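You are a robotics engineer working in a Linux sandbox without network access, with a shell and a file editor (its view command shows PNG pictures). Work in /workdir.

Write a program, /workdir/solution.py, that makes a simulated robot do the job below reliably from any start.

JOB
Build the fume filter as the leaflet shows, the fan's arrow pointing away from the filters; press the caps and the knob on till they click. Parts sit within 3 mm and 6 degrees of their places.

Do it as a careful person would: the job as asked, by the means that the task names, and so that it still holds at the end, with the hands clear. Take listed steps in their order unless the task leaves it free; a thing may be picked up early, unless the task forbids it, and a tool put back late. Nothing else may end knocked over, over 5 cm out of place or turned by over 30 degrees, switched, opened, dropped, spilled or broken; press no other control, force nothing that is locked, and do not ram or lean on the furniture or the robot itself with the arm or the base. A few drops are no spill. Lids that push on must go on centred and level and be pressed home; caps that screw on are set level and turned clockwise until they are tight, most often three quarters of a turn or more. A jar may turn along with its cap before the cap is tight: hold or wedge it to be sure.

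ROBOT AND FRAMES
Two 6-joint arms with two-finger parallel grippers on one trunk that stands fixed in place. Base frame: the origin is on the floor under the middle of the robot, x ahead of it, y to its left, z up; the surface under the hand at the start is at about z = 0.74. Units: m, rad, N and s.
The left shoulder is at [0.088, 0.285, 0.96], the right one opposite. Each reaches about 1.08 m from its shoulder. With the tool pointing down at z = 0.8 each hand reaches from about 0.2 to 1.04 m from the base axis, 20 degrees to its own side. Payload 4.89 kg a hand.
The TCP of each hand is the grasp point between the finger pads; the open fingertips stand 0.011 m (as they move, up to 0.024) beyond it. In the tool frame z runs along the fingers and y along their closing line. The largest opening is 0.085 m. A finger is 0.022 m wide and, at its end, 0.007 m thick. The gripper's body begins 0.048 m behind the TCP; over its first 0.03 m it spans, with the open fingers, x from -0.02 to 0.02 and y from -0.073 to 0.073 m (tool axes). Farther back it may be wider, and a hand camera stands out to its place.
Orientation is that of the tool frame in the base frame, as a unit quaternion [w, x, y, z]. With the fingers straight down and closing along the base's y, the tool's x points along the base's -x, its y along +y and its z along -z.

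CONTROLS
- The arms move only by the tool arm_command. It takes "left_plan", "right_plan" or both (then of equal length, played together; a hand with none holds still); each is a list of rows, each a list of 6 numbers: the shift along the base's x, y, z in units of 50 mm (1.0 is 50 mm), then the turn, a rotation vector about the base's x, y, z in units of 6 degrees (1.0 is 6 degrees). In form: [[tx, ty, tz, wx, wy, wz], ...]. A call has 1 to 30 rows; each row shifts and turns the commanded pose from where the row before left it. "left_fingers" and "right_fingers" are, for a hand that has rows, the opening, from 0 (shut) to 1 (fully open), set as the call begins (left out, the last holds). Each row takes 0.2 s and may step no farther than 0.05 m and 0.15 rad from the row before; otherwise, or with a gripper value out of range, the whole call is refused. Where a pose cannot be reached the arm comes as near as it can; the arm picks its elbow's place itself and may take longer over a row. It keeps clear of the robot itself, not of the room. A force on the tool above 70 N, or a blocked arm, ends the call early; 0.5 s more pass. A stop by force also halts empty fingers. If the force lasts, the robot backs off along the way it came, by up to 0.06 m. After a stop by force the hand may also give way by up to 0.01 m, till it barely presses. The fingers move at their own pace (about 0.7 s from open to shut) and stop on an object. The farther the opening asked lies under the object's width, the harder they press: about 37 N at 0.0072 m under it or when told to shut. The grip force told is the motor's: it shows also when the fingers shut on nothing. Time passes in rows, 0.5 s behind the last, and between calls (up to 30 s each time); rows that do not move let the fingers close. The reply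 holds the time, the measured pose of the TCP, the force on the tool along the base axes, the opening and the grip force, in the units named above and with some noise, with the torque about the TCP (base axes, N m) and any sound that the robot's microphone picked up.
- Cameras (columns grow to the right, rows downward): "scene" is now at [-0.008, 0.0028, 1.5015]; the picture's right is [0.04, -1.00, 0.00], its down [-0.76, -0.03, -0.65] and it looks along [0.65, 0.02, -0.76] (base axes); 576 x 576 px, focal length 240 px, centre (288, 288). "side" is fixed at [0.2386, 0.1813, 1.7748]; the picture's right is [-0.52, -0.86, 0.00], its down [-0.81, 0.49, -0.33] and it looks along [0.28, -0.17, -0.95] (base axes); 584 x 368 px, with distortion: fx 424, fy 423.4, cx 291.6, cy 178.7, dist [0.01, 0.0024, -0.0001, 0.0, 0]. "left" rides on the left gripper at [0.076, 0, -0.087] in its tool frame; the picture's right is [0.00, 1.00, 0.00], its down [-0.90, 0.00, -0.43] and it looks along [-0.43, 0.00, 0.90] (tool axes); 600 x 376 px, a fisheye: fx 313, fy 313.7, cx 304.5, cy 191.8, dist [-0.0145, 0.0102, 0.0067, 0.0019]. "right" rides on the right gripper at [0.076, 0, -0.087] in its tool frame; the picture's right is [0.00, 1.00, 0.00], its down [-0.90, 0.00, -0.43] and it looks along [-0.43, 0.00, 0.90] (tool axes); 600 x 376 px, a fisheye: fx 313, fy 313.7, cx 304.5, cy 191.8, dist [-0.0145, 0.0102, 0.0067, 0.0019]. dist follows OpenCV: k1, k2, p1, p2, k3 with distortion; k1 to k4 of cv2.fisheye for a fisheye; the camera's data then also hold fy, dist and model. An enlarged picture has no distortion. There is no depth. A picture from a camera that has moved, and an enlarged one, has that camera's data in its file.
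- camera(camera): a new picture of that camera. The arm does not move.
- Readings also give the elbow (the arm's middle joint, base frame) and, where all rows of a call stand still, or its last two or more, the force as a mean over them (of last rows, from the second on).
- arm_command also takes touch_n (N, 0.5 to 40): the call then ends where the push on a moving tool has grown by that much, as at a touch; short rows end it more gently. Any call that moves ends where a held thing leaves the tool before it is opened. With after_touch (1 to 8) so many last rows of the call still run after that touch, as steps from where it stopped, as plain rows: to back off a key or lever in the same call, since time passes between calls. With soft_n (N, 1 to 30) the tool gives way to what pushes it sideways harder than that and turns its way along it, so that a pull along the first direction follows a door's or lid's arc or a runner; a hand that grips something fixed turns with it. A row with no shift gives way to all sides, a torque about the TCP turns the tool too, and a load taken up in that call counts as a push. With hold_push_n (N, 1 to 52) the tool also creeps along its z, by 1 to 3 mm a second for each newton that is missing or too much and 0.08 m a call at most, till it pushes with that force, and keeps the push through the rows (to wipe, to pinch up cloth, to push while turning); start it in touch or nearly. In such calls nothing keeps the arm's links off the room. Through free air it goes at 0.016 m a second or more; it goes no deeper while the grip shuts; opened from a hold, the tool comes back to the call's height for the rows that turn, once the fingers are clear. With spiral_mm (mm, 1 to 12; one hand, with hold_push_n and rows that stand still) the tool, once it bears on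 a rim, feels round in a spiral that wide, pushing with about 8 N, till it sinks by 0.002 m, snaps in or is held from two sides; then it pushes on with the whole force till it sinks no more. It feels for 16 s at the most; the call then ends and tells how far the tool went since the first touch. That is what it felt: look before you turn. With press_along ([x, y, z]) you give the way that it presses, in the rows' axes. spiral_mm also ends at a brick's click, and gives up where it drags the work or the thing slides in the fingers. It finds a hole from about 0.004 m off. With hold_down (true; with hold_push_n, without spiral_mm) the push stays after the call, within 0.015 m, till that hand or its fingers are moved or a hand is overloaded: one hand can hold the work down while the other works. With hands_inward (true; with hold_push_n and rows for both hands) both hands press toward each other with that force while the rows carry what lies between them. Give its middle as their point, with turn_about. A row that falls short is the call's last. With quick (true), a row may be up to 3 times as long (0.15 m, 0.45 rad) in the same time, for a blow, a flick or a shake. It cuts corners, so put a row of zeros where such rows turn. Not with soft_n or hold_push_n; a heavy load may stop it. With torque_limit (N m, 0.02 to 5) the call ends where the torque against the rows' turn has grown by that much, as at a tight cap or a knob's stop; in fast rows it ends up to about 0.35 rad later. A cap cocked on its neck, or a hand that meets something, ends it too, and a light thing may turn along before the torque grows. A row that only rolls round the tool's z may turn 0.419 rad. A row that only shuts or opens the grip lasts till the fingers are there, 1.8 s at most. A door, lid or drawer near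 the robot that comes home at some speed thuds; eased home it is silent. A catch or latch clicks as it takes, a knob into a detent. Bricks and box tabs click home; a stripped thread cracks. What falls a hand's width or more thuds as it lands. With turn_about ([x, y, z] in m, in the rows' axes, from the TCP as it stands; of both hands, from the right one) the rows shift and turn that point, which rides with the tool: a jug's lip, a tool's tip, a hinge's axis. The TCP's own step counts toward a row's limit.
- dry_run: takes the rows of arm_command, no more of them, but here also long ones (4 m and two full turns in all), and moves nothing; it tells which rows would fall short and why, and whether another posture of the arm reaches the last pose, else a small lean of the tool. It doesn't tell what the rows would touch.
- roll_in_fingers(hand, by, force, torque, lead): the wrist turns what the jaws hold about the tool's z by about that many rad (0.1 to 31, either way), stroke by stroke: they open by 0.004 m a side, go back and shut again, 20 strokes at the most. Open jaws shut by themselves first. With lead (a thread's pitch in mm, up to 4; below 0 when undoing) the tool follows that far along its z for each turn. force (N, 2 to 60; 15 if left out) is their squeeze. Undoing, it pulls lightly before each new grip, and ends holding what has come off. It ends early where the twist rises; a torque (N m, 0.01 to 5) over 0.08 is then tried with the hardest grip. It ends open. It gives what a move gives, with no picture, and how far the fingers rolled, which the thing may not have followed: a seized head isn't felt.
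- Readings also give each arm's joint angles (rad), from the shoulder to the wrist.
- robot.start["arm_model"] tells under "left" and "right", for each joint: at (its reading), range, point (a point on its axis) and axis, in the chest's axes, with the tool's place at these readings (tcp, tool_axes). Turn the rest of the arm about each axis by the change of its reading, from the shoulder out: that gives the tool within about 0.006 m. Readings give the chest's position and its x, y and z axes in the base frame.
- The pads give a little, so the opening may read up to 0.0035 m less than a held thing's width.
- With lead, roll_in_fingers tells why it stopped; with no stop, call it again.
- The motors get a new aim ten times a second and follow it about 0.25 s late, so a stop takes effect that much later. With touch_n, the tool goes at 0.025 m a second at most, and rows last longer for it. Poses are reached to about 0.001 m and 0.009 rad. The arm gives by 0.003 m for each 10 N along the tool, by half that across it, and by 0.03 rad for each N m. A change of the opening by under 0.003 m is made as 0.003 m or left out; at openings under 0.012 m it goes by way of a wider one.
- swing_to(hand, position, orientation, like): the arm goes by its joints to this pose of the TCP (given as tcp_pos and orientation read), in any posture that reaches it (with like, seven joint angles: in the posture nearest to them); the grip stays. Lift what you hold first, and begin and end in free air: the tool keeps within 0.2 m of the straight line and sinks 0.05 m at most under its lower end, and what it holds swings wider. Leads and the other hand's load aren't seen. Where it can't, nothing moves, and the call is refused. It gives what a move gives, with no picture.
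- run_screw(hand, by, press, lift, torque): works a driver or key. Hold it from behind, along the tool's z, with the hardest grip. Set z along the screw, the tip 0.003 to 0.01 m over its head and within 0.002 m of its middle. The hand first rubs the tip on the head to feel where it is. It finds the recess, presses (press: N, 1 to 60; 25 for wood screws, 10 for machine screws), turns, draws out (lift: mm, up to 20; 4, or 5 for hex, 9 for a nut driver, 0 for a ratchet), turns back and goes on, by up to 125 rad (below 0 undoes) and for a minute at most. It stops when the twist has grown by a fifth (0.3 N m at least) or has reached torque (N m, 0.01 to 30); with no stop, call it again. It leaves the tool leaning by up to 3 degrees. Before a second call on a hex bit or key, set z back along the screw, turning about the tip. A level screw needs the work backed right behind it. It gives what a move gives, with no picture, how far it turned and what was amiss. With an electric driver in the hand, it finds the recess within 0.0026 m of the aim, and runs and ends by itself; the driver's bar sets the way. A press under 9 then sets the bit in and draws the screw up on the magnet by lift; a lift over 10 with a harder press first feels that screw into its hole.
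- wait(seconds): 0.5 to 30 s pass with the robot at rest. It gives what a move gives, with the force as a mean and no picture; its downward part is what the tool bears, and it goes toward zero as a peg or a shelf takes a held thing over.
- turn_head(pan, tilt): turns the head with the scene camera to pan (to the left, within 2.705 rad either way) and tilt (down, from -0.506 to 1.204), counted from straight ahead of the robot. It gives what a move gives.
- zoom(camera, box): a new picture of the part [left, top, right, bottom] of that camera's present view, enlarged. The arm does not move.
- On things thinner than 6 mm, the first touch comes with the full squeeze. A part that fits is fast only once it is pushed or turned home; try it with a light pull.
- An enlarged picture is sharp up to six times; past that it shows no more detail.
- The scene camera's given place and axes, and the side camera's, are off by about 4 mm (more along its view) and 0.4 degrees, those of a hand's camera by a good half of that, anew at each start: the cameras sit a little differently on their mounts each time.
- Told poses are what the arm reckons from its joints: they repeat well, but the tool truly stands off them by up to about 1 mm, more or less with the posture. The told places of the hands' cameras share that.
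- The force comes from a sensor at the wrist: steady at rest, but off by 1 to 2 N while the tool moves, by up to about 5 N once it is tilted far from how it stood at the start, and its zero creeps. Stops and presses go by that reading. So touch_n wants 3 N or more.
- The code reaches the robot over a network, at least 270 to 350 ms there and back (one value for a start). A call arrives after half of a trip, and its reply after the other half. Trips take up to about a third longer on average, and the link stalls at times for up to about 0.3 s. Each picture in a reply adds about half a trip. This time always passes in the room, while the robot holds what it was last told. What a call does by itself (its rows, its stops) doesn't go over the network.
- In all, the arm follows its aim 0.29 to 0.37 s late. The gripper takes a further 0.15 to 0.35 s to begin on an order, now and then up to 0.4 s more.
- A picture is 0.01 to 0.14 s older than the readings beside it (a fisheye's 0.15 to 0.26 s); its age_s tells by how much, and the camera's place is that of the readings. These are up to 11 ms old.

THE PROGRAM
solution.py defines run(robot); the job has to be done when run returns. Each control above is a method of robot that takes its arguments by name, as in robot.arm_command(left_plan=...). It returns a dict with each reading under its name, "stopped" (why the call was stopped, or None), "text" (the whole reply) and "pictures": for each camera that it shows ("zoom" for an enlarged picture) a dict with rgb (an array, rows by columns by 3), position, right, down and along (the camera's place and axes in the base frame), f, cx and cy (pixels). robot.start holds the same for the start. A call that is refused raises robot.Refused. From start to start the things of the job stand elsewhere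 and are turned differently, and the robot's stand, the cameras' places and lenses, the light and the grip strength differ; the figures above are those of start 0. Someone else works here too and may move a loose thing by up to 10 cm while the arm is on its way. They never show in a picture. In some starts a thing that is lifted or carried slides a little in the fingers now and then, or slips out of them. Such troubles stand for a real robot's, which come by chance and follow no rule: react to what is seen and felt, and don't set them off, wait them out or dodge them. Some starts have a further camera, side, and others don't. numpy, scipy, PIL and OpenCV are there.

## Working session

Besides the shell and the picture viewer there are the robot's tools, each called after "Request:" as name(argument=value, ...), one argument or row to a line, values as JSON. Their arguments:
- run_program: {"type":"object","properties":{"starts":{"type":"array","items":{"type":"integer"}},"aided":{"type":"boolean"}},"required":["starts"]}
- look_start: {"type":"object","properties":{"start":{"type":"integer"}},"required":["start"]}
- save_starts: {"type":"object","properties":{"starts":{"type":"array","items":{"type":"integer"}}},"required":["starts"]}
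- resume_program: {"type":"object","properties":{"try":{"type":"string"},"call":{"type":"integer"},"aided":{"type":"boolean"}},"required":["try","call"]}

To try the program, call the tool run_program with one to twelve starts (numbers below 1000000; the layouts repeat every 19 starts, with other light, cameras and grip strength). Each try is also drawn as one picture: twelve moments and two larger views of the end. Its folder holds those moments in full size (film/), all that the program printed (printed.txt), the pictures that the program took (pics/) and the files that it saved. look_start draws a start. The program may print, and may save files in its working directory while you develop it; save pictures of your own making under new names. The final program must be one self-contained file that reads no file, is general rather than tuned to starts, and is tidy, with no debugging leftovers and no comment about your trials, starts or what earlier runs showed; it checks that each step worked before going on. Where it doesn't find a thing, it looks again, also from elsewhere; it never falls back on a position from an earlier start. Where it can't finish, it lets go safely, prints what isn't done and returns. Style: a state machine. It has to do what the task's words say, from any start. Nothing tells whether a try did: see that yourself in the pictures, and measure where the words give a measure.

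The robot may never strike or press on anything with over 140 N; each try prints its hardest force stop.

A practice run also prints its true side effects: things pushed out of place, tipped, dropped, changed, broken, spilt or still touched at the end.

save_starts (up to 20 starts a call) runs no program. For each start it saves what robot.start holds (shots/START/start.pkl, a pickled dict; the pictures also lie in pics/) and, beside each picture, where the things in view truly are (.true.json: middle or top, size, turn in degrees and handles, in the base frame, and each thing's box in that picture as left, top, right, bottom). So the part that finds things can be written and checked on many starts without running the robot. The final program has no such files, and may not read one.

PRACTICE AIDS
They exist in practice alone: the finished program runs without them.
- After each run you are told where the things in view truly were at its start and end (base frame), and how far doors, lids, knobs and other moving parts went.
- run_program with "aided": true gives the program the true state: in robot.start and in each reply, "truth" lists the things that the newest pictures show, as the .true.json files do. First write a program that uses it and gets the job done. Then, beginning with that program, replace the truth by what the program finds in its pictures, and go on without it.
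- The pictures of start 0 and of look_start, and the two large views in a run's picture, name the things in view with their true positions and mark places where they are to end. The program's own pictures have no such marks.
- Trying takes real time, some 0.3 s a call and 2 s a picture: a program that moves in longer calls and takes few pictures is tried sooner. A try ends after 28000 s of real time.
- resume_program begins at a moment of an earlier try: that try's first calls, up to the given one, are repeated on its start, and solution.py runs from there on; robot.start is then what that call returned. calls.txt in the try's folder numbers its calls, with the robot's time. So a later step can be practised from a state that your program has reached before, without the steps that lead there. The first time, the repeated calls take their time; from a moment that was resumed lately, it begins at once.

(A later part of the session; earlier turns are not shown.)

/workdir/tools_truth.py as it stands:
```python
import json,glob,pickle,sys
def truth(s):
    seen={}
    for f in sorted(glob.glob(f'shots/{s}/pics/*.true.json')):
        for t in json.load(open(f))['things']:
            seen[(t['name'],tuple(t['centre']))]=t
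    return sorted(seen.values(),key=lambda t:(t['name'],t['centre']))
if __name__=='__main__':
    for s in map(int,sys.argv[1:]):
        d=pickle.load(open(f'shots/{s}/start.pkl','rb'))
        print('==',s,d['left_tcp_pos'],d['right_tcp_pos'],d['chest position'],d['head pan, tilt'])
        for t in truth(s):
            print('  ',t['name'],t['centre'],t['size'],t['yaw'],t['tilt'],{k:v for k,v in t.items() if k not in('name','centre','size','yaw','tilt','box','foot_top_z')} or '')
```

View /workdir/pics/all.png

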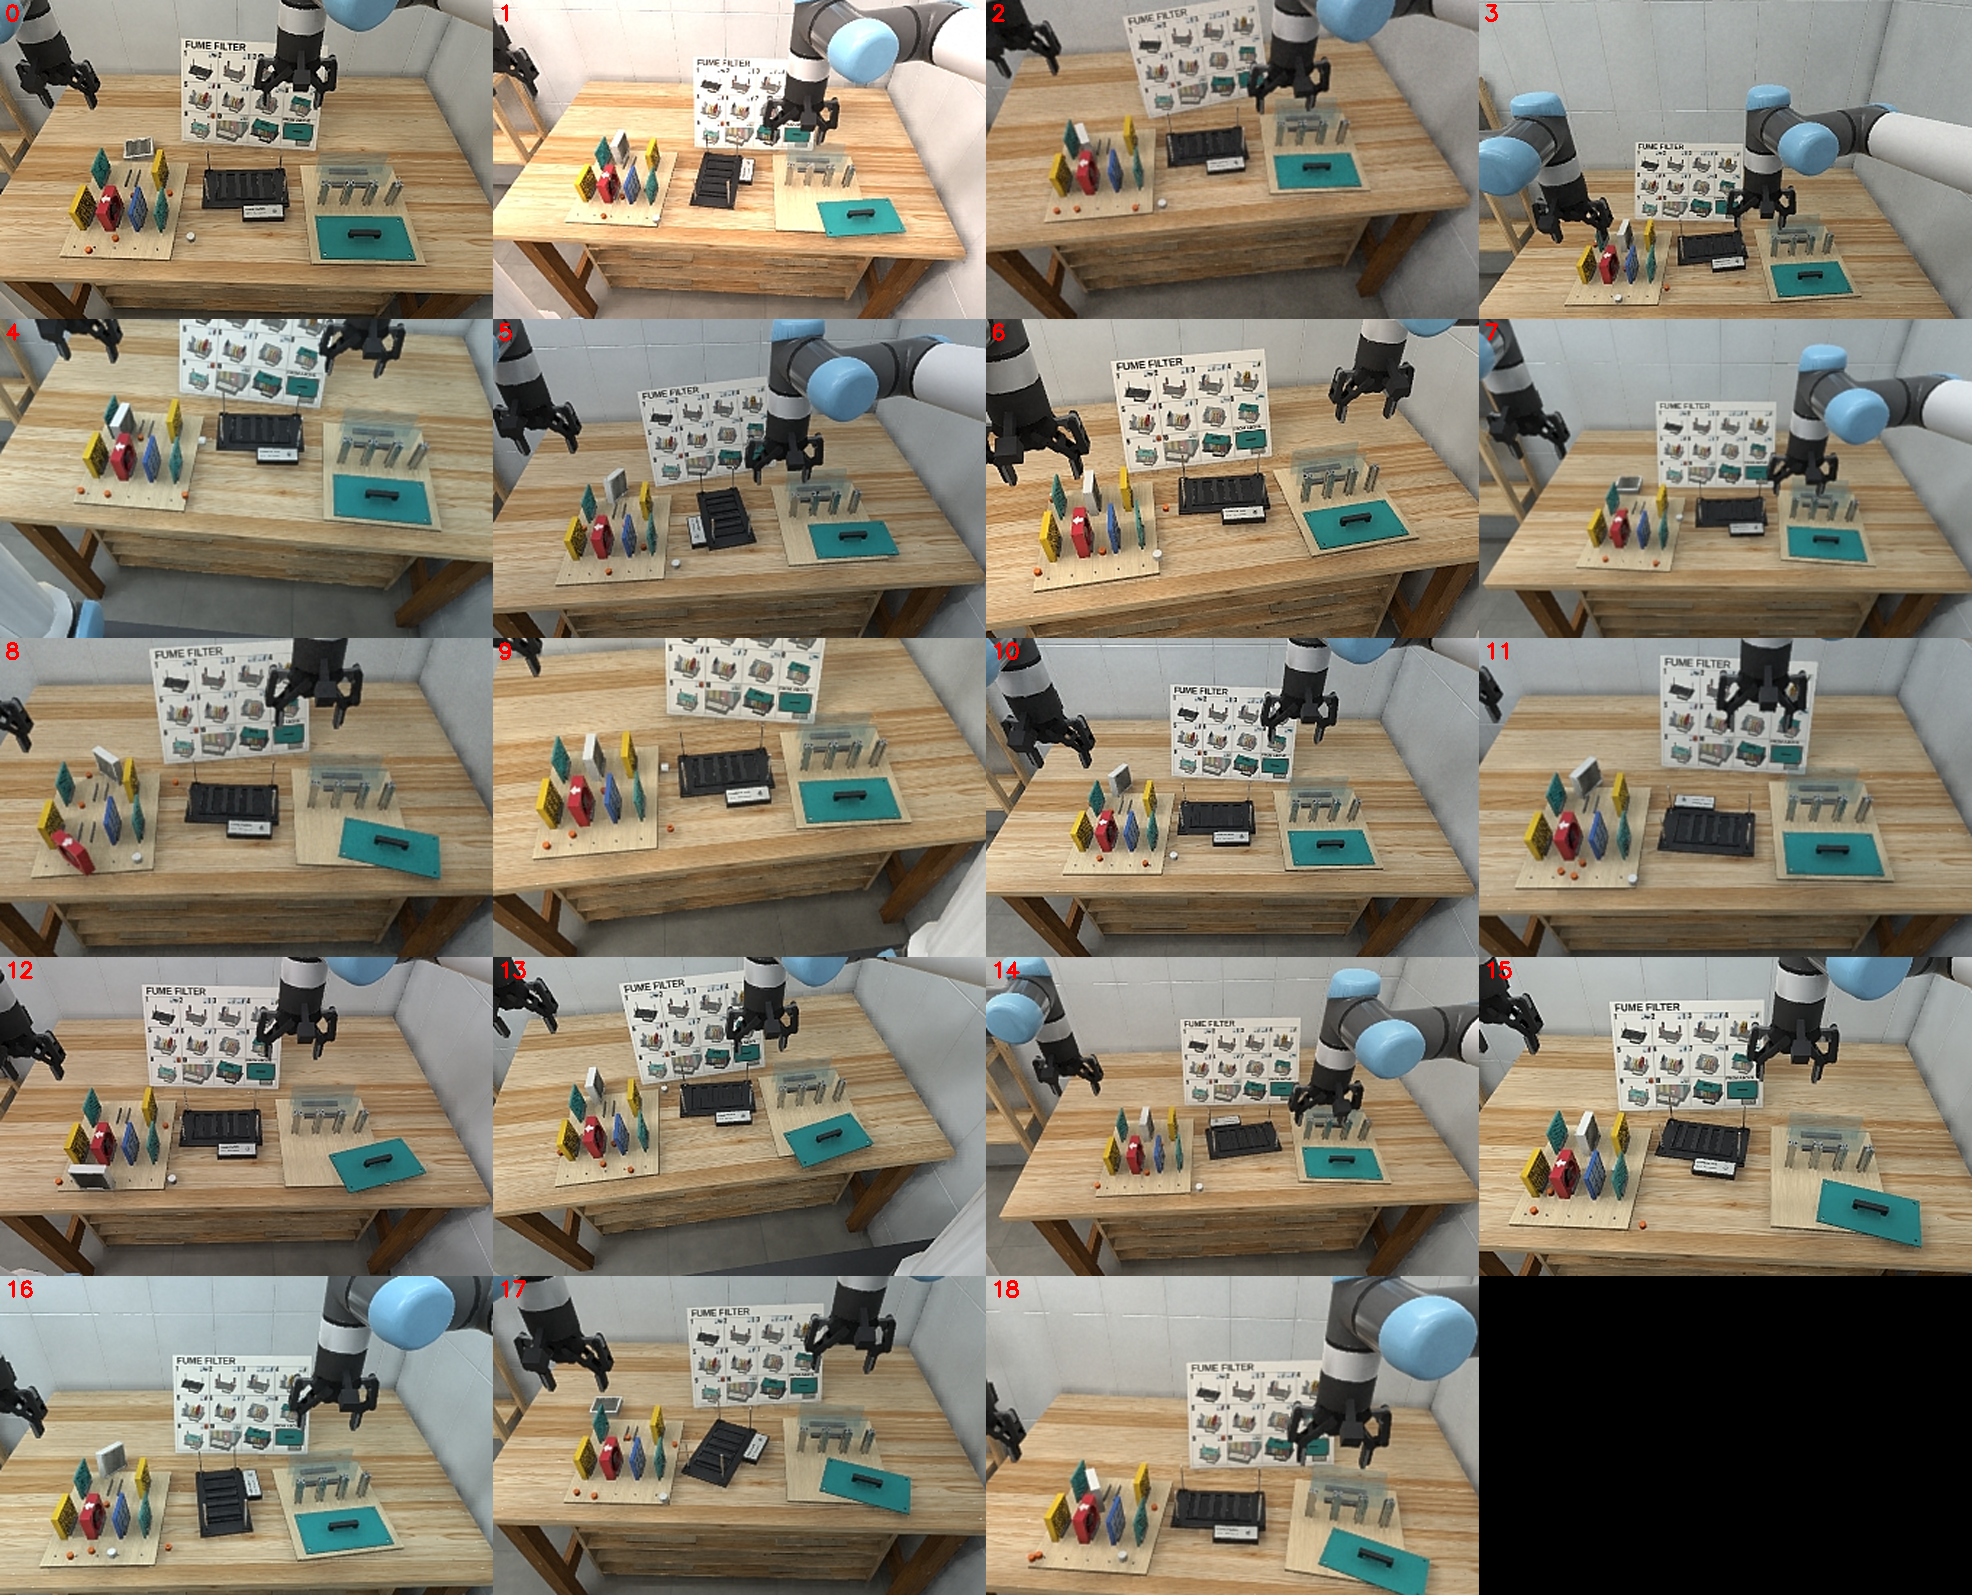

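```bash
cd /workdir; python3 tools_truth.py 6 7 8 9 10 11 12 13 14 15 16 17 18 | grep -E "==|base|pleat|fan|lid|cap|knob"
cat > solution.py <<'EOF'
import numpy as np, cv2
def run(robot):
    r=robot.arm_command(right_plan=[[0,-1,0.3,0,0,0]]*6)
    print(r['text'])
    print(r.keys())
    r=robot.camera(camera='scene')
    print(r['text'])
    for b in ([240,180,336,276],[240,180,290,230],[286,180,336,230],[240,215,290,265],[286,215,336,265],[245,250,335,340],[150,250,250,350],[325,250,425,350]):
        r=robot.zoom(camera='scene',box=b)
        p=r['pictures']['zoom']
        print({k:(v if k!='rgb' else v.shape) for k,v in p.items()})
EOF
```

```text
== 6 [0.5321, 0.1768, 1.1089] [0.6595, -0.3804, 1.0767] [0.0, 0.0002, 0.9601] [-0.166, 0.754]
   filter base [0.824, -0.132, 0.794] [0.236, 0.18, 0.108] -94.0 0 
   filter fan [0.722, 0.211, 0.789] [0.025, 0.086, 0.08] 91.0 0 
   filter lid [0.678, -0.435, 0.763] [0.224, 0.124, 0.028] -87.0 0 
   pleated filter [0.857, 0.198, 0.789] [0.022, 0.086, 0.08] -89.0 0 
   rod cap [0.89, 0.308, 0.756] [0.016, 0.016, 0.014] -158.0 0 
== 7 [0.6149, 0.3959, 1.1144] [0.5859, -0.1636, 1.0396] [0.0001, -0.0, 0.96] [0.0, 0.716]
   filter base [0.812, -0.023, 0.794] [0.236, 0.18, 0.108] -88.0 0 
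   filter fan [0.709, 0.31, 0.789] [0.025, 0.086, 0.08] 87.0 0 
   filter lid [0.692, -0.306, 0.763] [0.224, 0.124, 0.028] -95.0 0 
   pleated filter [0.97, 0.349, 0.751] [0.022, 0.086, 0.08] 85.0 90 
   rod cap [0.712, 0.346, 0.756] [0.016, 0.016, 0.014] 102.0 0 
== 8 [0.587, 0.4358, 1.0342] [0.5487, -0.1177, 1.1095] [0.0002, -0.0001, 0.96] [-0.016, 0.867]
   filter base [0.683, 0.015, 0.794] [0.236, 0.18, 0.108] -94.0 0 
   filter fan [0.521, 0.363, 0.789] [0.025, 0.086, 0.08] -37.0 0 
   filter lid [0.556, -0.353, 0.763] [0.224, 0.124, 0.028] 73.0 0 
   pleated filter [0.807, 0.342, 0.789] [0.022, 0.086, 0.08] -41.0 0 
   rod cap [0.697, 0.398, 0.756] [0.016, 0.016, 0.014] 147.0 0 
== 9 [0.6454, 0.3107, 1.0749] [0.633, -0.2734, 1.1259] [0.0, -0.0001, 0.96] [-0.134, 0.97]
   filter base [0.632, -0.07, 0.794] [0.236, 0.18, 0.108] -90.0 0 
   filter fan [0.568, 0.268, 0.789] [0.025, 0.086, 0.08] 89.0 0 
   filter lid [0.525, -0.353, 0.763] [0.224, 0.124, 0.028] -94.0 0 
   pleated filter [0.703, 0.25, 0.789] [0.022, 0.086, 0.08] -91.0 0 
   rod cap [0.48, 0.345, 0.756] [0.016, 0.016, 0.014] -91.0 0 
== 10 [0.5158, 0.3307, 1.1054] [0.591, -0.1302, 1.1101] [-0.0002, 0.0, 0.9601] [0.0, 0.833]
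   filter base [0.683, 0.046, 0.794] [0.236, 0.18, 0.108] -89.0 0 
   filter fan [0.61, 0.355, 0.789] [0.025, 0.086, 0.08] 90.0 0 
   filter lid [0.583, -0.28, 0.763] [0.224, 0.124, 0.028] -89.0 0 
   pleated filter [0.835, 0.368, 0.786] [0.022, 0.086, 0.08] -109.0 9 
   rod cap [0.54, 0.367, 0.756] [0.016, 0.016, 0.014] -171.0 0 
== 11 [0.6286, 0.4738, 1.0722] [0.5568, -0.069, 1.1043] [0.0, 0.0, 0.9601] [-0.01, 0.873]
   filter base [0.629, 0.027, 0.794] [0.236, 0.18, 0.108] 85.0 0 
   filter fan [0.56, 0.355, 0.789] [0.025, 0.086, 0.08] 90.0 0 
   filter lid [0.536, -0.268, 0.763] [0.224, 0.124, 0.028] -91.0 0 
   pleated filter [0.759, 0.356, 0.789] [0.022, 0.086, 0.08] -116.0 0 
   rod cap [0.483, 0.363, 0.756] [0.016, 0.016, 0.014] 165.0 0 
== 12 [0.5407, 0.4089, 1.0432] [0.5491, -0.1113, 1.0814] [0.0, 0.0, 0.9602] [-0.021, 0.894]
   filter base [0.627, 0.048, 0.794] [0.236, 0.18, 0.108] -90.0 0 
   filter fan [0.56, 0.355, 0.789] [0.025, 0.086, 0.08] 90.0 0 
   filter lid [0.508, -0.371, 0.763] [0.224, 0.124, 0.028] 105.0 0 
   pleated filter [0.454, 0.358, 0.789] [0.022, 0.086, 0.08] -2.0 0 
   rod cap [0.466, 0.458, 0.756] [0.016, 0.016, 0.014] 141.0 0 
== 13 [0.6062, 0.3306, 1.1009] [0.5429, -0.1385, 1.052] [0.0002, -0.0001, 0.9602] [-0.134, 0.953]
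   filter base [0.675, -0.043, 0.794] [0.236, 0.18, 0.108] -93.0 0 
   filter fan [0.56, 0.305, 0.789] [0.025, 0.086, 0.08] 90.0 0 
   filter lid [0.49, -0.342, 0.763] [0.224, 0.124, 0.028] 103.0 0 
   pleated filter [0.764, 0.326, 0.789] [0.022, 0.086, 0.08] 88.0 0 
   rod cap [0.557, 0.263, 0.756] [0.016, 0.016, 0.014] -166.0 0 
== 14 [0.6632, 0.3489, 1.0277] [0.5156, -0.2199, 1.0369] [-0.0, 0.0002, 0.9598] [-0.051, 0.799]
   filter base [0.771, -0.072, 0.794] [0.236, 0.18, 0.108] 97.0 0 
   filter fan [0.66, 0.255, 0.789] [0.025, 0.086, 0.08] 90.0 0 
   filter lid [0.631, -0.368, 0.763] [0.224, 0.124, 0.028] -95.0 0 
   pleated filter [0.795, 0.24, 0.789] [0.022, 0.086, 0.08] -90.0 0 
   rod cap [0.727, 0.257, 0.756] [0.016, 0.016, 0.014] -27.0 0 
== 15 [0.5768, 0.4172, 1.1251] [0.5546, -0.0788, 1.0971] [-0.0001, -0.0, 0.9599] [0.044, 0.808]
   filter base [0.698, 0.095, 0.794] [0.236, 0.18, 0.108] -97.0 0 
   filter fan [0.56, 0.405, 0.789] [0.025, 0.086, 0.08] 90.0 0 
   filter lid [0.516, -0.303, 0.763] [0.224, 0.124, 0.028] -104.0 0 
   pleated filter [0.695, 0.39, 0.789] [0.022, 0.086, 0.08] -90.0 0 
   rod cap [0.64, 0.504, 0.756] [0.016, 0.016, 0.014] 169.0 0 
== 16 [0.5808, 0.423, 1.077] [0.5342, -0.1692, 1.1237] [-0.0002, 0.0001, 0.96] [-0.031, 0.73]
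   filter base [0.7, 0.014, 0.794] [0.236, 0.18, 0.108] 7.0 0 
   filter fan [0.61, 0.355, 0.789] [0.025, 0.086, 0.08] 90.0 0 
   filter lid [0.588, -0.275, 0.763] [0.224, 0.124, 0.028] -83.0 0 
   pleated filter [0.826, 0.36, 0.788] [0.022, 0.086, 0.08] 59.0 12 
   rod cap [0.531, 0.346, 0.756] [0.016, 0.016, 0.014] -134.0 0 
== 17 [0.5323, 0.3013, 1.1193] [0.5857, -0.1748, 1.13] [0.0002, 0.0, 0.9598] [0.019, 0.826]
   filter base [0.729, 0.047, 0.794] [0.236, 0.18, 0.108] -21.0 0 
   filter fan [0.66, 0.355, 0.789] [0.025, 0.086, 0.08] 90.0 0 
   filter lid [0.619, -0.321, 0.763] [0.224, 0.124, 0.028] -108.0 0 
   pleated filter [0.922, 0.447, 0.751] [0.022, 0.086, 0.08] -54.0 90 
   rod cap [0.57, 0.43, 0.756] [0.016, 0.016, 0.014] -90.0 0 
== 18 [0.6049, 0.4954, 1.0526] [0.5502, -0.1071, 1.1192] [-0.0, 0.0, 0.9602] [0.075, 0.648]
   filter base [0.791, 0.098, 0.794] [0.236, 0.18, 0.108] -88.0 0 
   filter fan [0.71, 0.405, 0.789] [0.025, 0.086, 0.08] 90.0 0 
   filter lid [0.667, -0.265, 0.763] [0.224, 0.124, 0.028] -112.0 0 
   pleated filter [0.812, 0.418, 0.789] [0.022, 0.086, 0.08] -62.0 0 
   rod cap [0.612, 0.505, 0.756] [0.016, 0.016, 0.014] 12.0 0 
```

Request:
run_program(
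  starts=[0],
  aided=true,
)

```text
start 0: the program crashed; ended at 0 s after 1 calls; force stops 0; side effects: none; picture: runs/002_start0/film.png
truly, at the start (base frame, m): filter base middle [0.601, 0.023, 0.794], turned -87.0 degrees; slotted post middle [0.577, -0.182, 0.79], turned -98.0 degrees; slotted post middle [0.577, -0.242, 0.79], turned -91.0 degrees; slotted post middle [0.578, -0.302, 0.79], turned -84.0 degrees; slotted post middle [0.579, -0.362, 0.79], turned -77.0 degrees; side window middle [0.636, -0.271, 0.789], turned 1.0 degrees; end grille middle [0.51, 0.232, 0.789], turned -91.0 degrees; side window middle [0.686, -0.271, 0.789], turned 1.0 degrees; end grille middle [0.646, 0.425, 0.789], turned -91.0 degrees; dust screen middle [0.51, 0.292, 0.789], turned -91.0 degrees; pleated filter middle [0.765, 0.355, 0.751], turned 23.0 degrees; carbon cassette middle [0.512, 0.431, 0.789], turned -91.0 degrees; carbon cassette middle [0.645, 0.26, 0.789], turned -91.0 degrees; filter fan middle [0.511, 0.361, 0.789], turned 89.0 degrees; filter lid middle [0.468, -0.273, 0.763], turned -89.0 degrees; rod cap middle [0.58, 0.328, 0.756], turned 14.0 degrees
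truly, at the end (base frame, m): filter base middle [0.601, 0.023, 0.794], turned -87.0 degrees; slotted post middle [0.577, -0.182, 0.79], turned -98.0 degrees; slotted post middle [0.577, -0.242, 0.79], turned -91.0 degrees; slotted post middle [0.578, -0.302, 0.79], turned -84.0 degrees; slotted post middle [0.579, -0.362, 0.79], turned -77.0 degrees; side window middle [0.636, -0.271, 0.789], turned 1.0 degrees; end grille middle [0.51, 0.232, 0.789], turned -91.0 degrees; side window middle [0.686, -0.271, 0.789], turned 1.0 degrees; end grille middle [0.646, 0.425, 0.789], turned -91.0 degrees; dust screen middle [0.51, 0.292, 0.789], turned -91.0 degrees; pleated filter middle [0.765, 0.355, 0.751], turned 23.0 degrees; carbon cassette middle [0.512, 0.431, 0.789], turned -91.0 degrees; carbon cassette middle [0.645, 0.26, 0.789], turned -91.0 degrees; filter fan middle [0.511, 0.361, 0.789], turned 89.0 degrees; filter lid middle [0.468, -0.273, 0.763], turned -89.0 degrees; rod cap middle [0.58, 0.328, 0.756], turned 14.0 degrees
Traceback (most recent call last):
  File "solution.py", line 3, in run
    r=robot.arm_command(right_plan=[[0,-1,0.3,0,0,0]]*6)
Refused: row 1 steps farther than a row can; nothing moved
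```

```bash
cd /workdir; mkdir -p dev; cat > dev/explore_lib.py <<'EOF'
import numpy as np, cv2, os, pickle
from scipy.spatial.transform import Rotation as Rot
def q2R(q): return Rot.from_quat([q[1],q[2],q[3],q[0]]).as_matrix()
def R2q(R):
    q=Rot.from_matrix(R).as_quat(); return [q[3],q[0],q[1],q[2]]
DOWN=np.diag([-1.,1,-1])
def Rz(a): return Rot.from_euler('z',a,degrees=True).as_matrix()
def Ry(a): return Rot.from_euler('y',a,degrees=True).as_matrix()
def Rx(a): return Rot.from_euler('x',a,degrees=True).as_matrix()
class B:
    def __init__(s,robot):
        s.r=robot; s.last=robot.start; s.n=0
        s.p={h:np.array(robot.start[h+'_tcp_pos']) for h in('left','right')}
        s.R={h:q2R(robot.start[h+'_orientation']) for h in('left','right')}
    def go(s,h,p,R=None,f=None,step=0.049,**kw):
        p=np.array(p,float); R=s.R[h] if R is None else R
        d=p-s.p[h]; w=Rot.from_matrix(R@s.R[h].T).as_rotvec()
        n=max(1,int(np.ceil(max(np.linalg.norm(d)/step,np.linalg.norm(w)/0.148))))
        row=list(d/n/0.05)+list(np.degrees(w)/n/6)
        k=n
        while k>0:
            m=min(k,30); k-=m
            a={h+'_plan':[row]*m}
            if f is not None: a[h+'_fingers']=f
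            r=s.r.arm_command(**a,**kw)
        s.last=r; s.p[h]=p; s.R[h]=R
        if r['stopped']:
            print('STOP',r['stopped']); s.p[h]=np.array(r[h+'_tcp_pos']); s.R[h]=q2R(r[h+'_orientation'])
        return r
    def keep(s,r,name):
        s.n+=1
        pickle.dump({k:v for k,v in r.items()},open(f'k{s.n:03d}_{name}.pkl','wb'))
EOF
cat dev/explore_lib.py > solution.py; cat >> solution.py <<'EOF'
def run(robot):
    b=B(robot)
    r=b.go('right',[0.5,-0.45,1.15])
    print(r['text'])
    print(r.keys(), r['pictures'].keys())
    r=robot.camera(camera='scene')
    print(r['text'])
    for bx in ([240,180,340,270],[240,180,290,230],[286,180,336,230],[240,215,290,265],[286,215,336,265],[245,250,335,340],[150,250,250,350],[325,250,425,350]):
        r=robot.zoom(camera='scene',box=bx)
        p=r['pictures']['zoom']
        print({k:(v if k!='rgb' else v.shape) for k,v in p.items()})
    r=b.go('right',[0.65,0.0,1.05],Ry(-15)@DOWN)
    r=robot.camera(camera='right')
    for bx in ([150,50,450,350],[200,100,320,220],[300,100,420,220]):
        r=robot.zoom(camera='right',box=bx)
        p=r['pictures']['zoom']
        print({k:(v if k!='rgb' else v.shape) for k,v in p.items()})
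EOF
```

```text
(no output)
```

Request:
run_program(
  starts=[0],
  aided=true,
)

```text
start 0: the program ran to its end; ended at 12 s after 15 calls; force stops 0; side effects: none; picture: runs/003_start0/film.png
truly, at the start (base frame, m): filter base middle [0.601, 0.023, 0.794], turned -87.0 degrees; slotted post middle [0.577, -0.182, 0.79], turned -98.0 degrees; slotted post middle [0.577, -0.242, 0.79], turned -91.0 degrees; slotted post middle [0.578, -0.302, 0.79], turned -84.0 degrees; slotted post middle [0.579, -0.362, 0.79], turned -77.0 degrees; side window middle [0.636, -0.271, 0.789], turned 1.0 degrees; end grille middle [0.51, 0.232, 0.789], turned -91.0 degrees; side window middle [0.686, -0.271, 0.789], turned 1.0 degrees; end grille middle [0.646, 0.425, 0.789], turned -91.0 degrees; dust screen middle [0.51, 0.292, 0.789], turned -91.0 degrees; pleated filter middle [0.765, 0.355, 0.751], turned 23.0 degrees; carbon cassette middle [0.512, 0.431, 0.789], turned -91.0 degrees; carbon cassette middle [0.645, 0.26, 0.789], turned -91.0 degrees; filter fan middle [0.511, 0.361, 0.789], turned 89.0 degrees; filter lid middle [0.468, -0.273, 0.763], turned -89.0 degrees; rod cap middle [0.58, 0.328, 0.756], turned 14.0 degrees
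truly, at the end (base frame, m): filter base middle [0.601, 0.023, 0.794], turned -87.0 degrees; slotted post middle [0.577, -0.182, 0.79], turned -98.0 degrees; slotted post middle [0.577, -0.242, 0.79], turned -91.0 degrees; slotted post middle [0.578, -0.302, 0.79], turned -84.0 degrees; slotted post middle [0.579, -0.362, 0.79], turned -77.0 degrees; side window middle [0.636, -0.271, 0.789], turned 1.0 degrees; end grille middle [0.51, 0.232, 0.789], turned -91.0 degrees; side window middle [0.686, -0.271, 0.789], turned 1.0 degrees; end grille middle [0.646, 0.425, 0.789], turned -91.0 degrees; dust screen middle [0.51, 0.292, 0.789], turned -91.0 degrees; pleated filter middle [0.765, 0.355, 0.751], turned 23.0 degrees; carbon cassette middle [0.512, 0.431, 0.789], turned -91.0 degrees; carbon cassette middle [0.645, 0.26, 0.789], turned -91.0 degrees; filter fan middle [0.511, 0.361, 0.789], turned 89.0 degrees; filter lid middle [0.468, -0.273, 0.763], turned -89.0 degrees; rod cap middle [0.58, 0.328, 0.756], turned 14.0 degrees
0.6468]), 'along': array([ 0.6464,  0.0227, -0.7627]), 'f': 2767.5, 'cx': 553.0, 'cy': 1244.2, 'age_s': 0.024, 'rgb': (576, 576, 3)}
{'position': array([-0.008 ,  0.0028,  1.5015]), 'right': array([ 0.0351, -0.9994,  0.    ]), 'down': array([-0.7622, -0.0268, -0.6468]), 'along': array([ 0.6464,  0.0227, -0.7627]), 'f': 2767.5, 'cx': 23.0, 'cy': 1244.2, 'age_s': 0.042, 'rgb': (576, 576, 3)}
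{'position': array([-0.008 ,  0.0027,  1.5015]), 'right': array([ 0.0351, -0.9994,  0.    ]), 'down': array([-0.7622, -0.0268, -0.6468]), 'along': array([ 0.6464,  0.0227, -0.7627]), 'f': 2767.5, 'cx': 553.0, 'cy': 841.0, 'age_s': 0.026, 'rgb': (576, 576, 3)}
{'position': array([-0.008 ,  0.0028,  1.5015]), 'right': array([ 0.0351, -0.9994,  0.    ]), 'down': array([-0.7622, -0.0268, -0.6468]), 'along': array([ 0.6464,  0.0227, -0.7627]), 'f': 2767.5, 'cx': 23.0, 'cy': 841.0, 'age_s': 0.034, 'rgb': (576, 576, 3)}
{'position': array([-0.008 ,  0.0028,  1.5015]), 'right': array([ 0.0351, -0.9994,  0.    ]), 'down': array([-0.7622, -0.0268, -0.6468]), 'along': array([ 0.6464,  0.0227, -0.7627]), 'f': 1537.5, 'cx': 275.2, 'cy': 243.2, 'age_s': 0.029, 'rgb': (576, 576, 3)}
{'position': array([-0.008 ,  0.0028,  1.5015]), 'right': array([ 0.0351, -0.9994,  0.    ]), 'down': array([-0.7622, -0.0268, -0.6468]), 'along': array([ 0.6464,  0.0227, -0.7627]), 'f': 1383.7, 'cx': 794.9, 'cy': 218.9, 'age_s': 0.047, 'rgb': (576, 576, 3)}
{'position': array([-0.008 ,  0.0028,  1.5015]), 'right': array([ 0.0351, -0.9994,  0.    ]), 'down': array([-0.7622, -0.0268, -0.6468]), 'along': array([ 0.6464,  0.0227, -0.7627]), 'f': 1383.7, 'cx': -213.1, 'cy': 218.9, 'age_s': 0.032, 'rgb': (576, 576, 3)}
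{'position': array([ 5.549e-01, -7.000e-04,  1.115e+00]), 'right': array([3.7e-03, 1.0e+00, 4.0e-04]), 'down': array([ 0.7606, -0.003 ,  0.6491]), 'along': array([ 0.6491, -0.002 , -0.7606]), 'f': 518.8, 'cx': 310.6, 'cy': 280.4, 'age_s': 0.24, 'rgb': (600, 600, 3)}
{'position': array([ 5.5490e-01, -6.0000e-04,  1.1149e+00]), 'right': array([3.6e-03, 1.0e+00, 4.0e-04]), 'down': array([ 0.7607, -0.003 ,  0.6491]), 'along': array([ 0.6491, -0.002 , -0.7607]), 'f': 1464.5, 'cx': 525.2, 'cy': 461.4, 'age_s': 0.235, 'rgb': (600, 600, 3)}
{'position': array([ 5.549e-01, -6.000e-04,  1.115e+00]), 'right': array([3.7e-03, 1.0e+00, 4.0e-04]), 'down': array([ 0.7606, -0.003 ,  0.6491]), 'along': array([ 0.6491, -0.002 , -0.7606]), 'f': 1445.6, 'cx': 21.1, 'cy': 460.6, 'age_s': 0.209, 'rgb': (600, 600, 3)}
```

```bash
cd /workdir; ls -R runs/003_start0 | head -80; cat runs/003_start0/calls.txt; head -c 3000 runs/003_start0/printed.txt
```

```text
runs/003_start0:
calls.txt
film
film.png
pics
printed.txt
solution.py

runs/003_start0/film:
00_0s.png
01_0s.png
02_3s.png
03_3s.png
04_3s.png
05_3s.png
06_10s.png
07_10s.png
08_10s.png
09_10s.png
10_12s.png
11_12s.png

runs/003_start0/pics:
000_left.json
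000_left.png
000_right.json
000_right.png
000_scene.json
000_scene.png
000_side.json
000_side.png
002_scene.json
002_scene.png
003_zoom.json
003_zoom.png
004_zoom.json
004_zoom.png
005_zoom.json
005_zoom.png
006_zoom.json
006_zoom.png
007_zoom.json
007_zoom.png
008_zoom.json
008_zoom.png
009_zoom.json
009_zoom.png
010_zoom.json
010_zoom.png
013_right.json
013_right.png
014_zoom.json
014_zoom.png
015_zoom.json
015_zoom.png
016_zoom.json
016_zoom.png
1 2.4 s arm_command
2 2.7 s camera
3 3.1 s zoom
4 3.5 s zoom
5 3.9 s zoom
6 4.3 s zoom
7 4.8 s zoom
8 5.2 s zoom
9 5.6 s zoom
10 6.0 s zoom
11 9.9 s arm_command
12 10.2 s camera
13 10.6 s zoom
14 11.0 s zoom
15 11.4 s zoom
t: 2.4
left_tcp_pos: [0.597, 0.3928, 1.049]
left_orientation: [0.0, 0.0, 1.0, 0.0]
left_ft_force: [-0.1, 1.0, 0.6]
left_ft_torque: [-0.15, -0.02, 0.01]
left_opening: 0.0853
left_grasp_force: 0.1
left_joint angles: [-0.201, 0.093, 0.0, 1.716, 1.808, 1.571, -0.201]
left_elbow: [0.0999, 0.421, 1.3829]
right_tcp_pos: [0.4998, -0.4506, 1.15]
right_orientation: [0.001, 0.0, 1.0, 0.003]
right_ft_force: [0.2, 0.4, 0.1]
right_ft_torque: [-0.07, 0.05, 0.0]
right_opening: 0.0853
right_grasp_force: 0.1
right_joint angles: [-0.382, -0.171, 0.0, 1.707, 1.538, 1.566, -0.382]
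right_elbow: [-0.0038, -0.3871, 1.379]
right joints allow a turn about the tool's z of: [3.316, -2.618]
chest position: [-0.0, 0.0, 0.9602]
chest axes: [[1.0, -0.0001, 0.0], [0.0001, 1.0, 0.0], [0.0, 0.0, 1.0]]
head pan, tilt: [0.035, 0.867]
dict_keys(['stopped', 'text', 't', 'left_tcp_pos', 'left_orientation', 'left_ft_force', 'left_ft_torque', 'left_opening', 'left_grasp_force', 'left_joint angles', 'left_elbow', 'right_tcp_pos', 'right_orientation', 'right_ft_force', 'right_ft_torque', 'right_opening', 'right_grasp_force', 'right_joint angles', 'right_elbow', "right joints allow a turn about the tool's z of", 'chest position', 'chest axes', 'head pan, tilt', 'truth', 'pictures']) dict_keys([])
taken
{'position': array([-0.008 ,  0.0027,  1.5015]), 'right': array([ 0.0351, -0.9994,  0.    ]), 'down': array([-0.7622, -0.0268, -0.6468]), 'along': array([ 0.6464,  0.0227, -0.7627]), 'f': 1383.7, 'cx': 276.5, 'cy': 650.9, 'age_s': 0.029, 'rgb': (576, 576, 3)}
{'position': array([-0.008 ,  0.0028,  1.5015]), 'right': array([ 0.0351, -0.9994,  0.    ]), 'down': array([-0.7622, -0.0268, -0.6468]), 'along': array([ 0.6464,  0.0227, -0.7627]), 'f': 2767.5, 'cx': 553.0, 'cy': 1244.2, 'age_s': 0.024, 'rgb': (576, 576, 3)}
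{'position': array([-0.008 ,  0.0028,  1.5015]), 'right': array([ 0.0351, -0.9994,  0.    ]), 'down': array([-0.7622, -0.0268, -0.6468]), 'along': array([ 0.6464,  0.0227, -0.7627]), 'f': 2767.5, 'cx': 23.0, 'cy': 1244.2, 'age_s': 0.042, 'rgb': (576, 576, 3)}
{'position': array([-0.008 ,  0.0027,  1.5015]), 'right': array([ 0.0351, -0.9994,  0.    ]), 'down': array([-0.7622, -0.0268, -0.6468]), 'along': array([ 0.6464,  0.0227, -0.7627]), 'f': 2767.5, 'cx': 553.0, 'cy': 841.0, 'age_s': 0.026, 'rgb': (576, 576, 3)}
{'position': array([-0.008 ,  0.0028,  1.5015]), 'right': array([ 0.0351, -0.9994,  0.    ]), 'down': array([-0.7622, -0.0268, -0.6468]), 'along': array([ 0.6464,  0.0227, -0.7627]), 'f': 2767.5, 'cx': 23.0, 'cy': 841.0, 'age_s': 0.034, 'rgb': (576, 576, 3)}
{'position': array([-0.008 ,  0.0028,  1.5015]), 'right': array([ 0.0351, -0.9994,  0.    ]), 'down': array([-0.7622, -0.0268, -0.6468]), 'along': array([ 0.6464,  0.0227, -0.7627]), 'f': 1537.5, 'cx': 275.2, 'cy': 243.2, 'age_s': 0.029, 'rgb': (576, 576, 3)}
{'position': array([-0.008 ,  0.0028,  1.5015]), 'right': array([ 0.0351, -0.9994,  0.    ]), 'down': array([-0.7622, -0.0268, -0.6468]), 'along': array([ 0.6464
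```

View /workdir/runs/003_start0/pics/003_zoom.png

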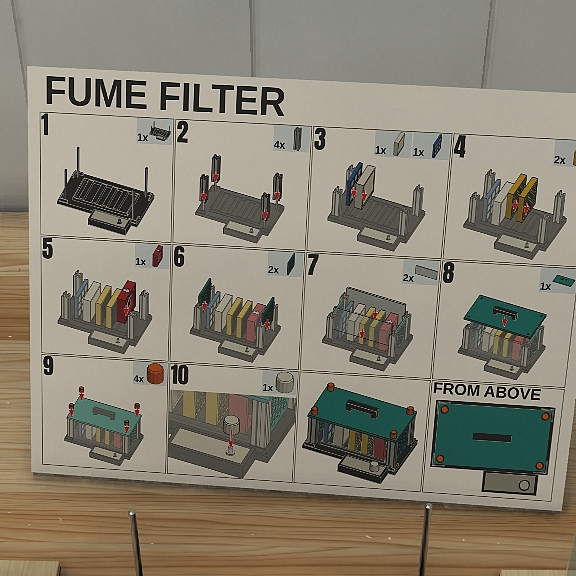

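View /workdir/runs/003_start0/pics/014_zoom.png

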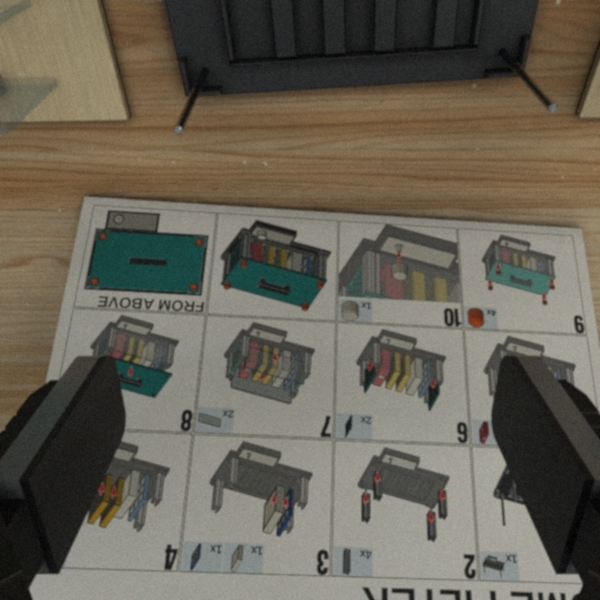

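View /workdir/runs/003_start0/pics/008_zoom.png

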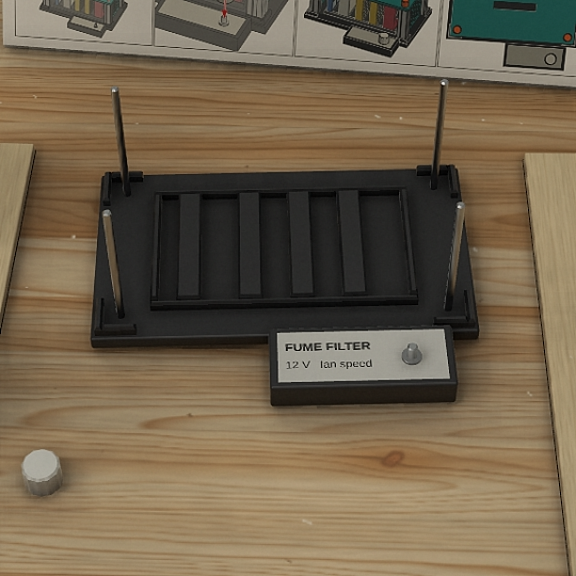

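View /workdir/runs/003_start0/pics/009_zoom.png

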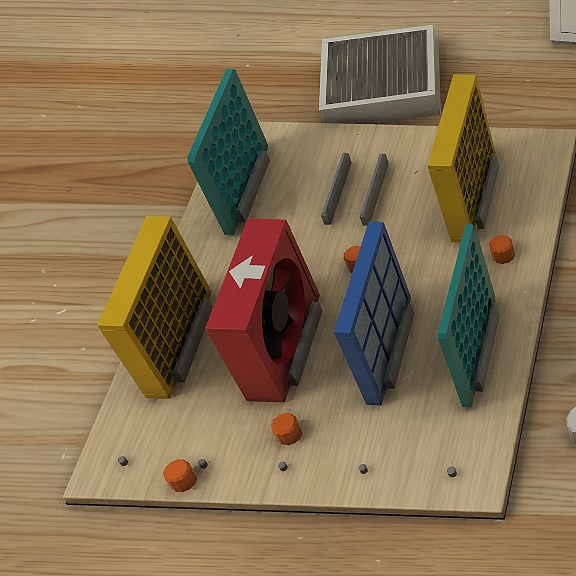

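View /workdir/runs/003_start0/pics/010_zoom.png

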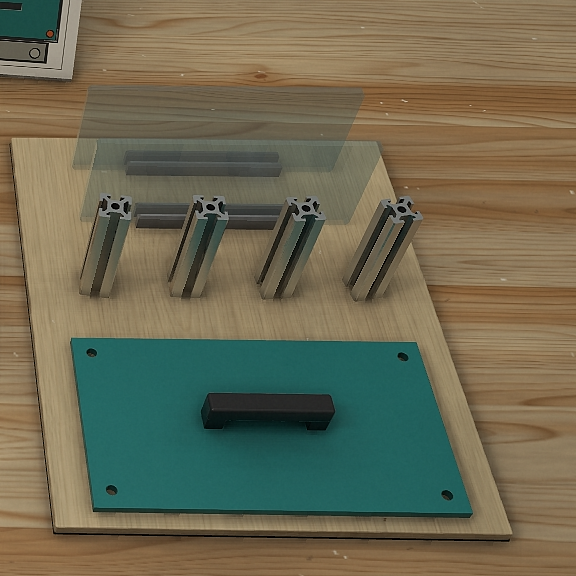

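```bash
cd /workdir; python3 - <<'EOF'
import cv2,numpy as np
p='runs/003_start0/pics/'
ims=[cv2.imread(p+f'00{i}_zoom.png') for i in (4,5,6,7)]
g=np.vstack([np.hstack(ims[:2]),np.hstack(ims[2:])])
g=cv2.resize(g,None,fx=1.5,fy=1.5,interpolation=cv2.INTER_CUBIC)
cv2.imwrite('pics/leaf.png',g)
EOF
```

```text
(no output)
```

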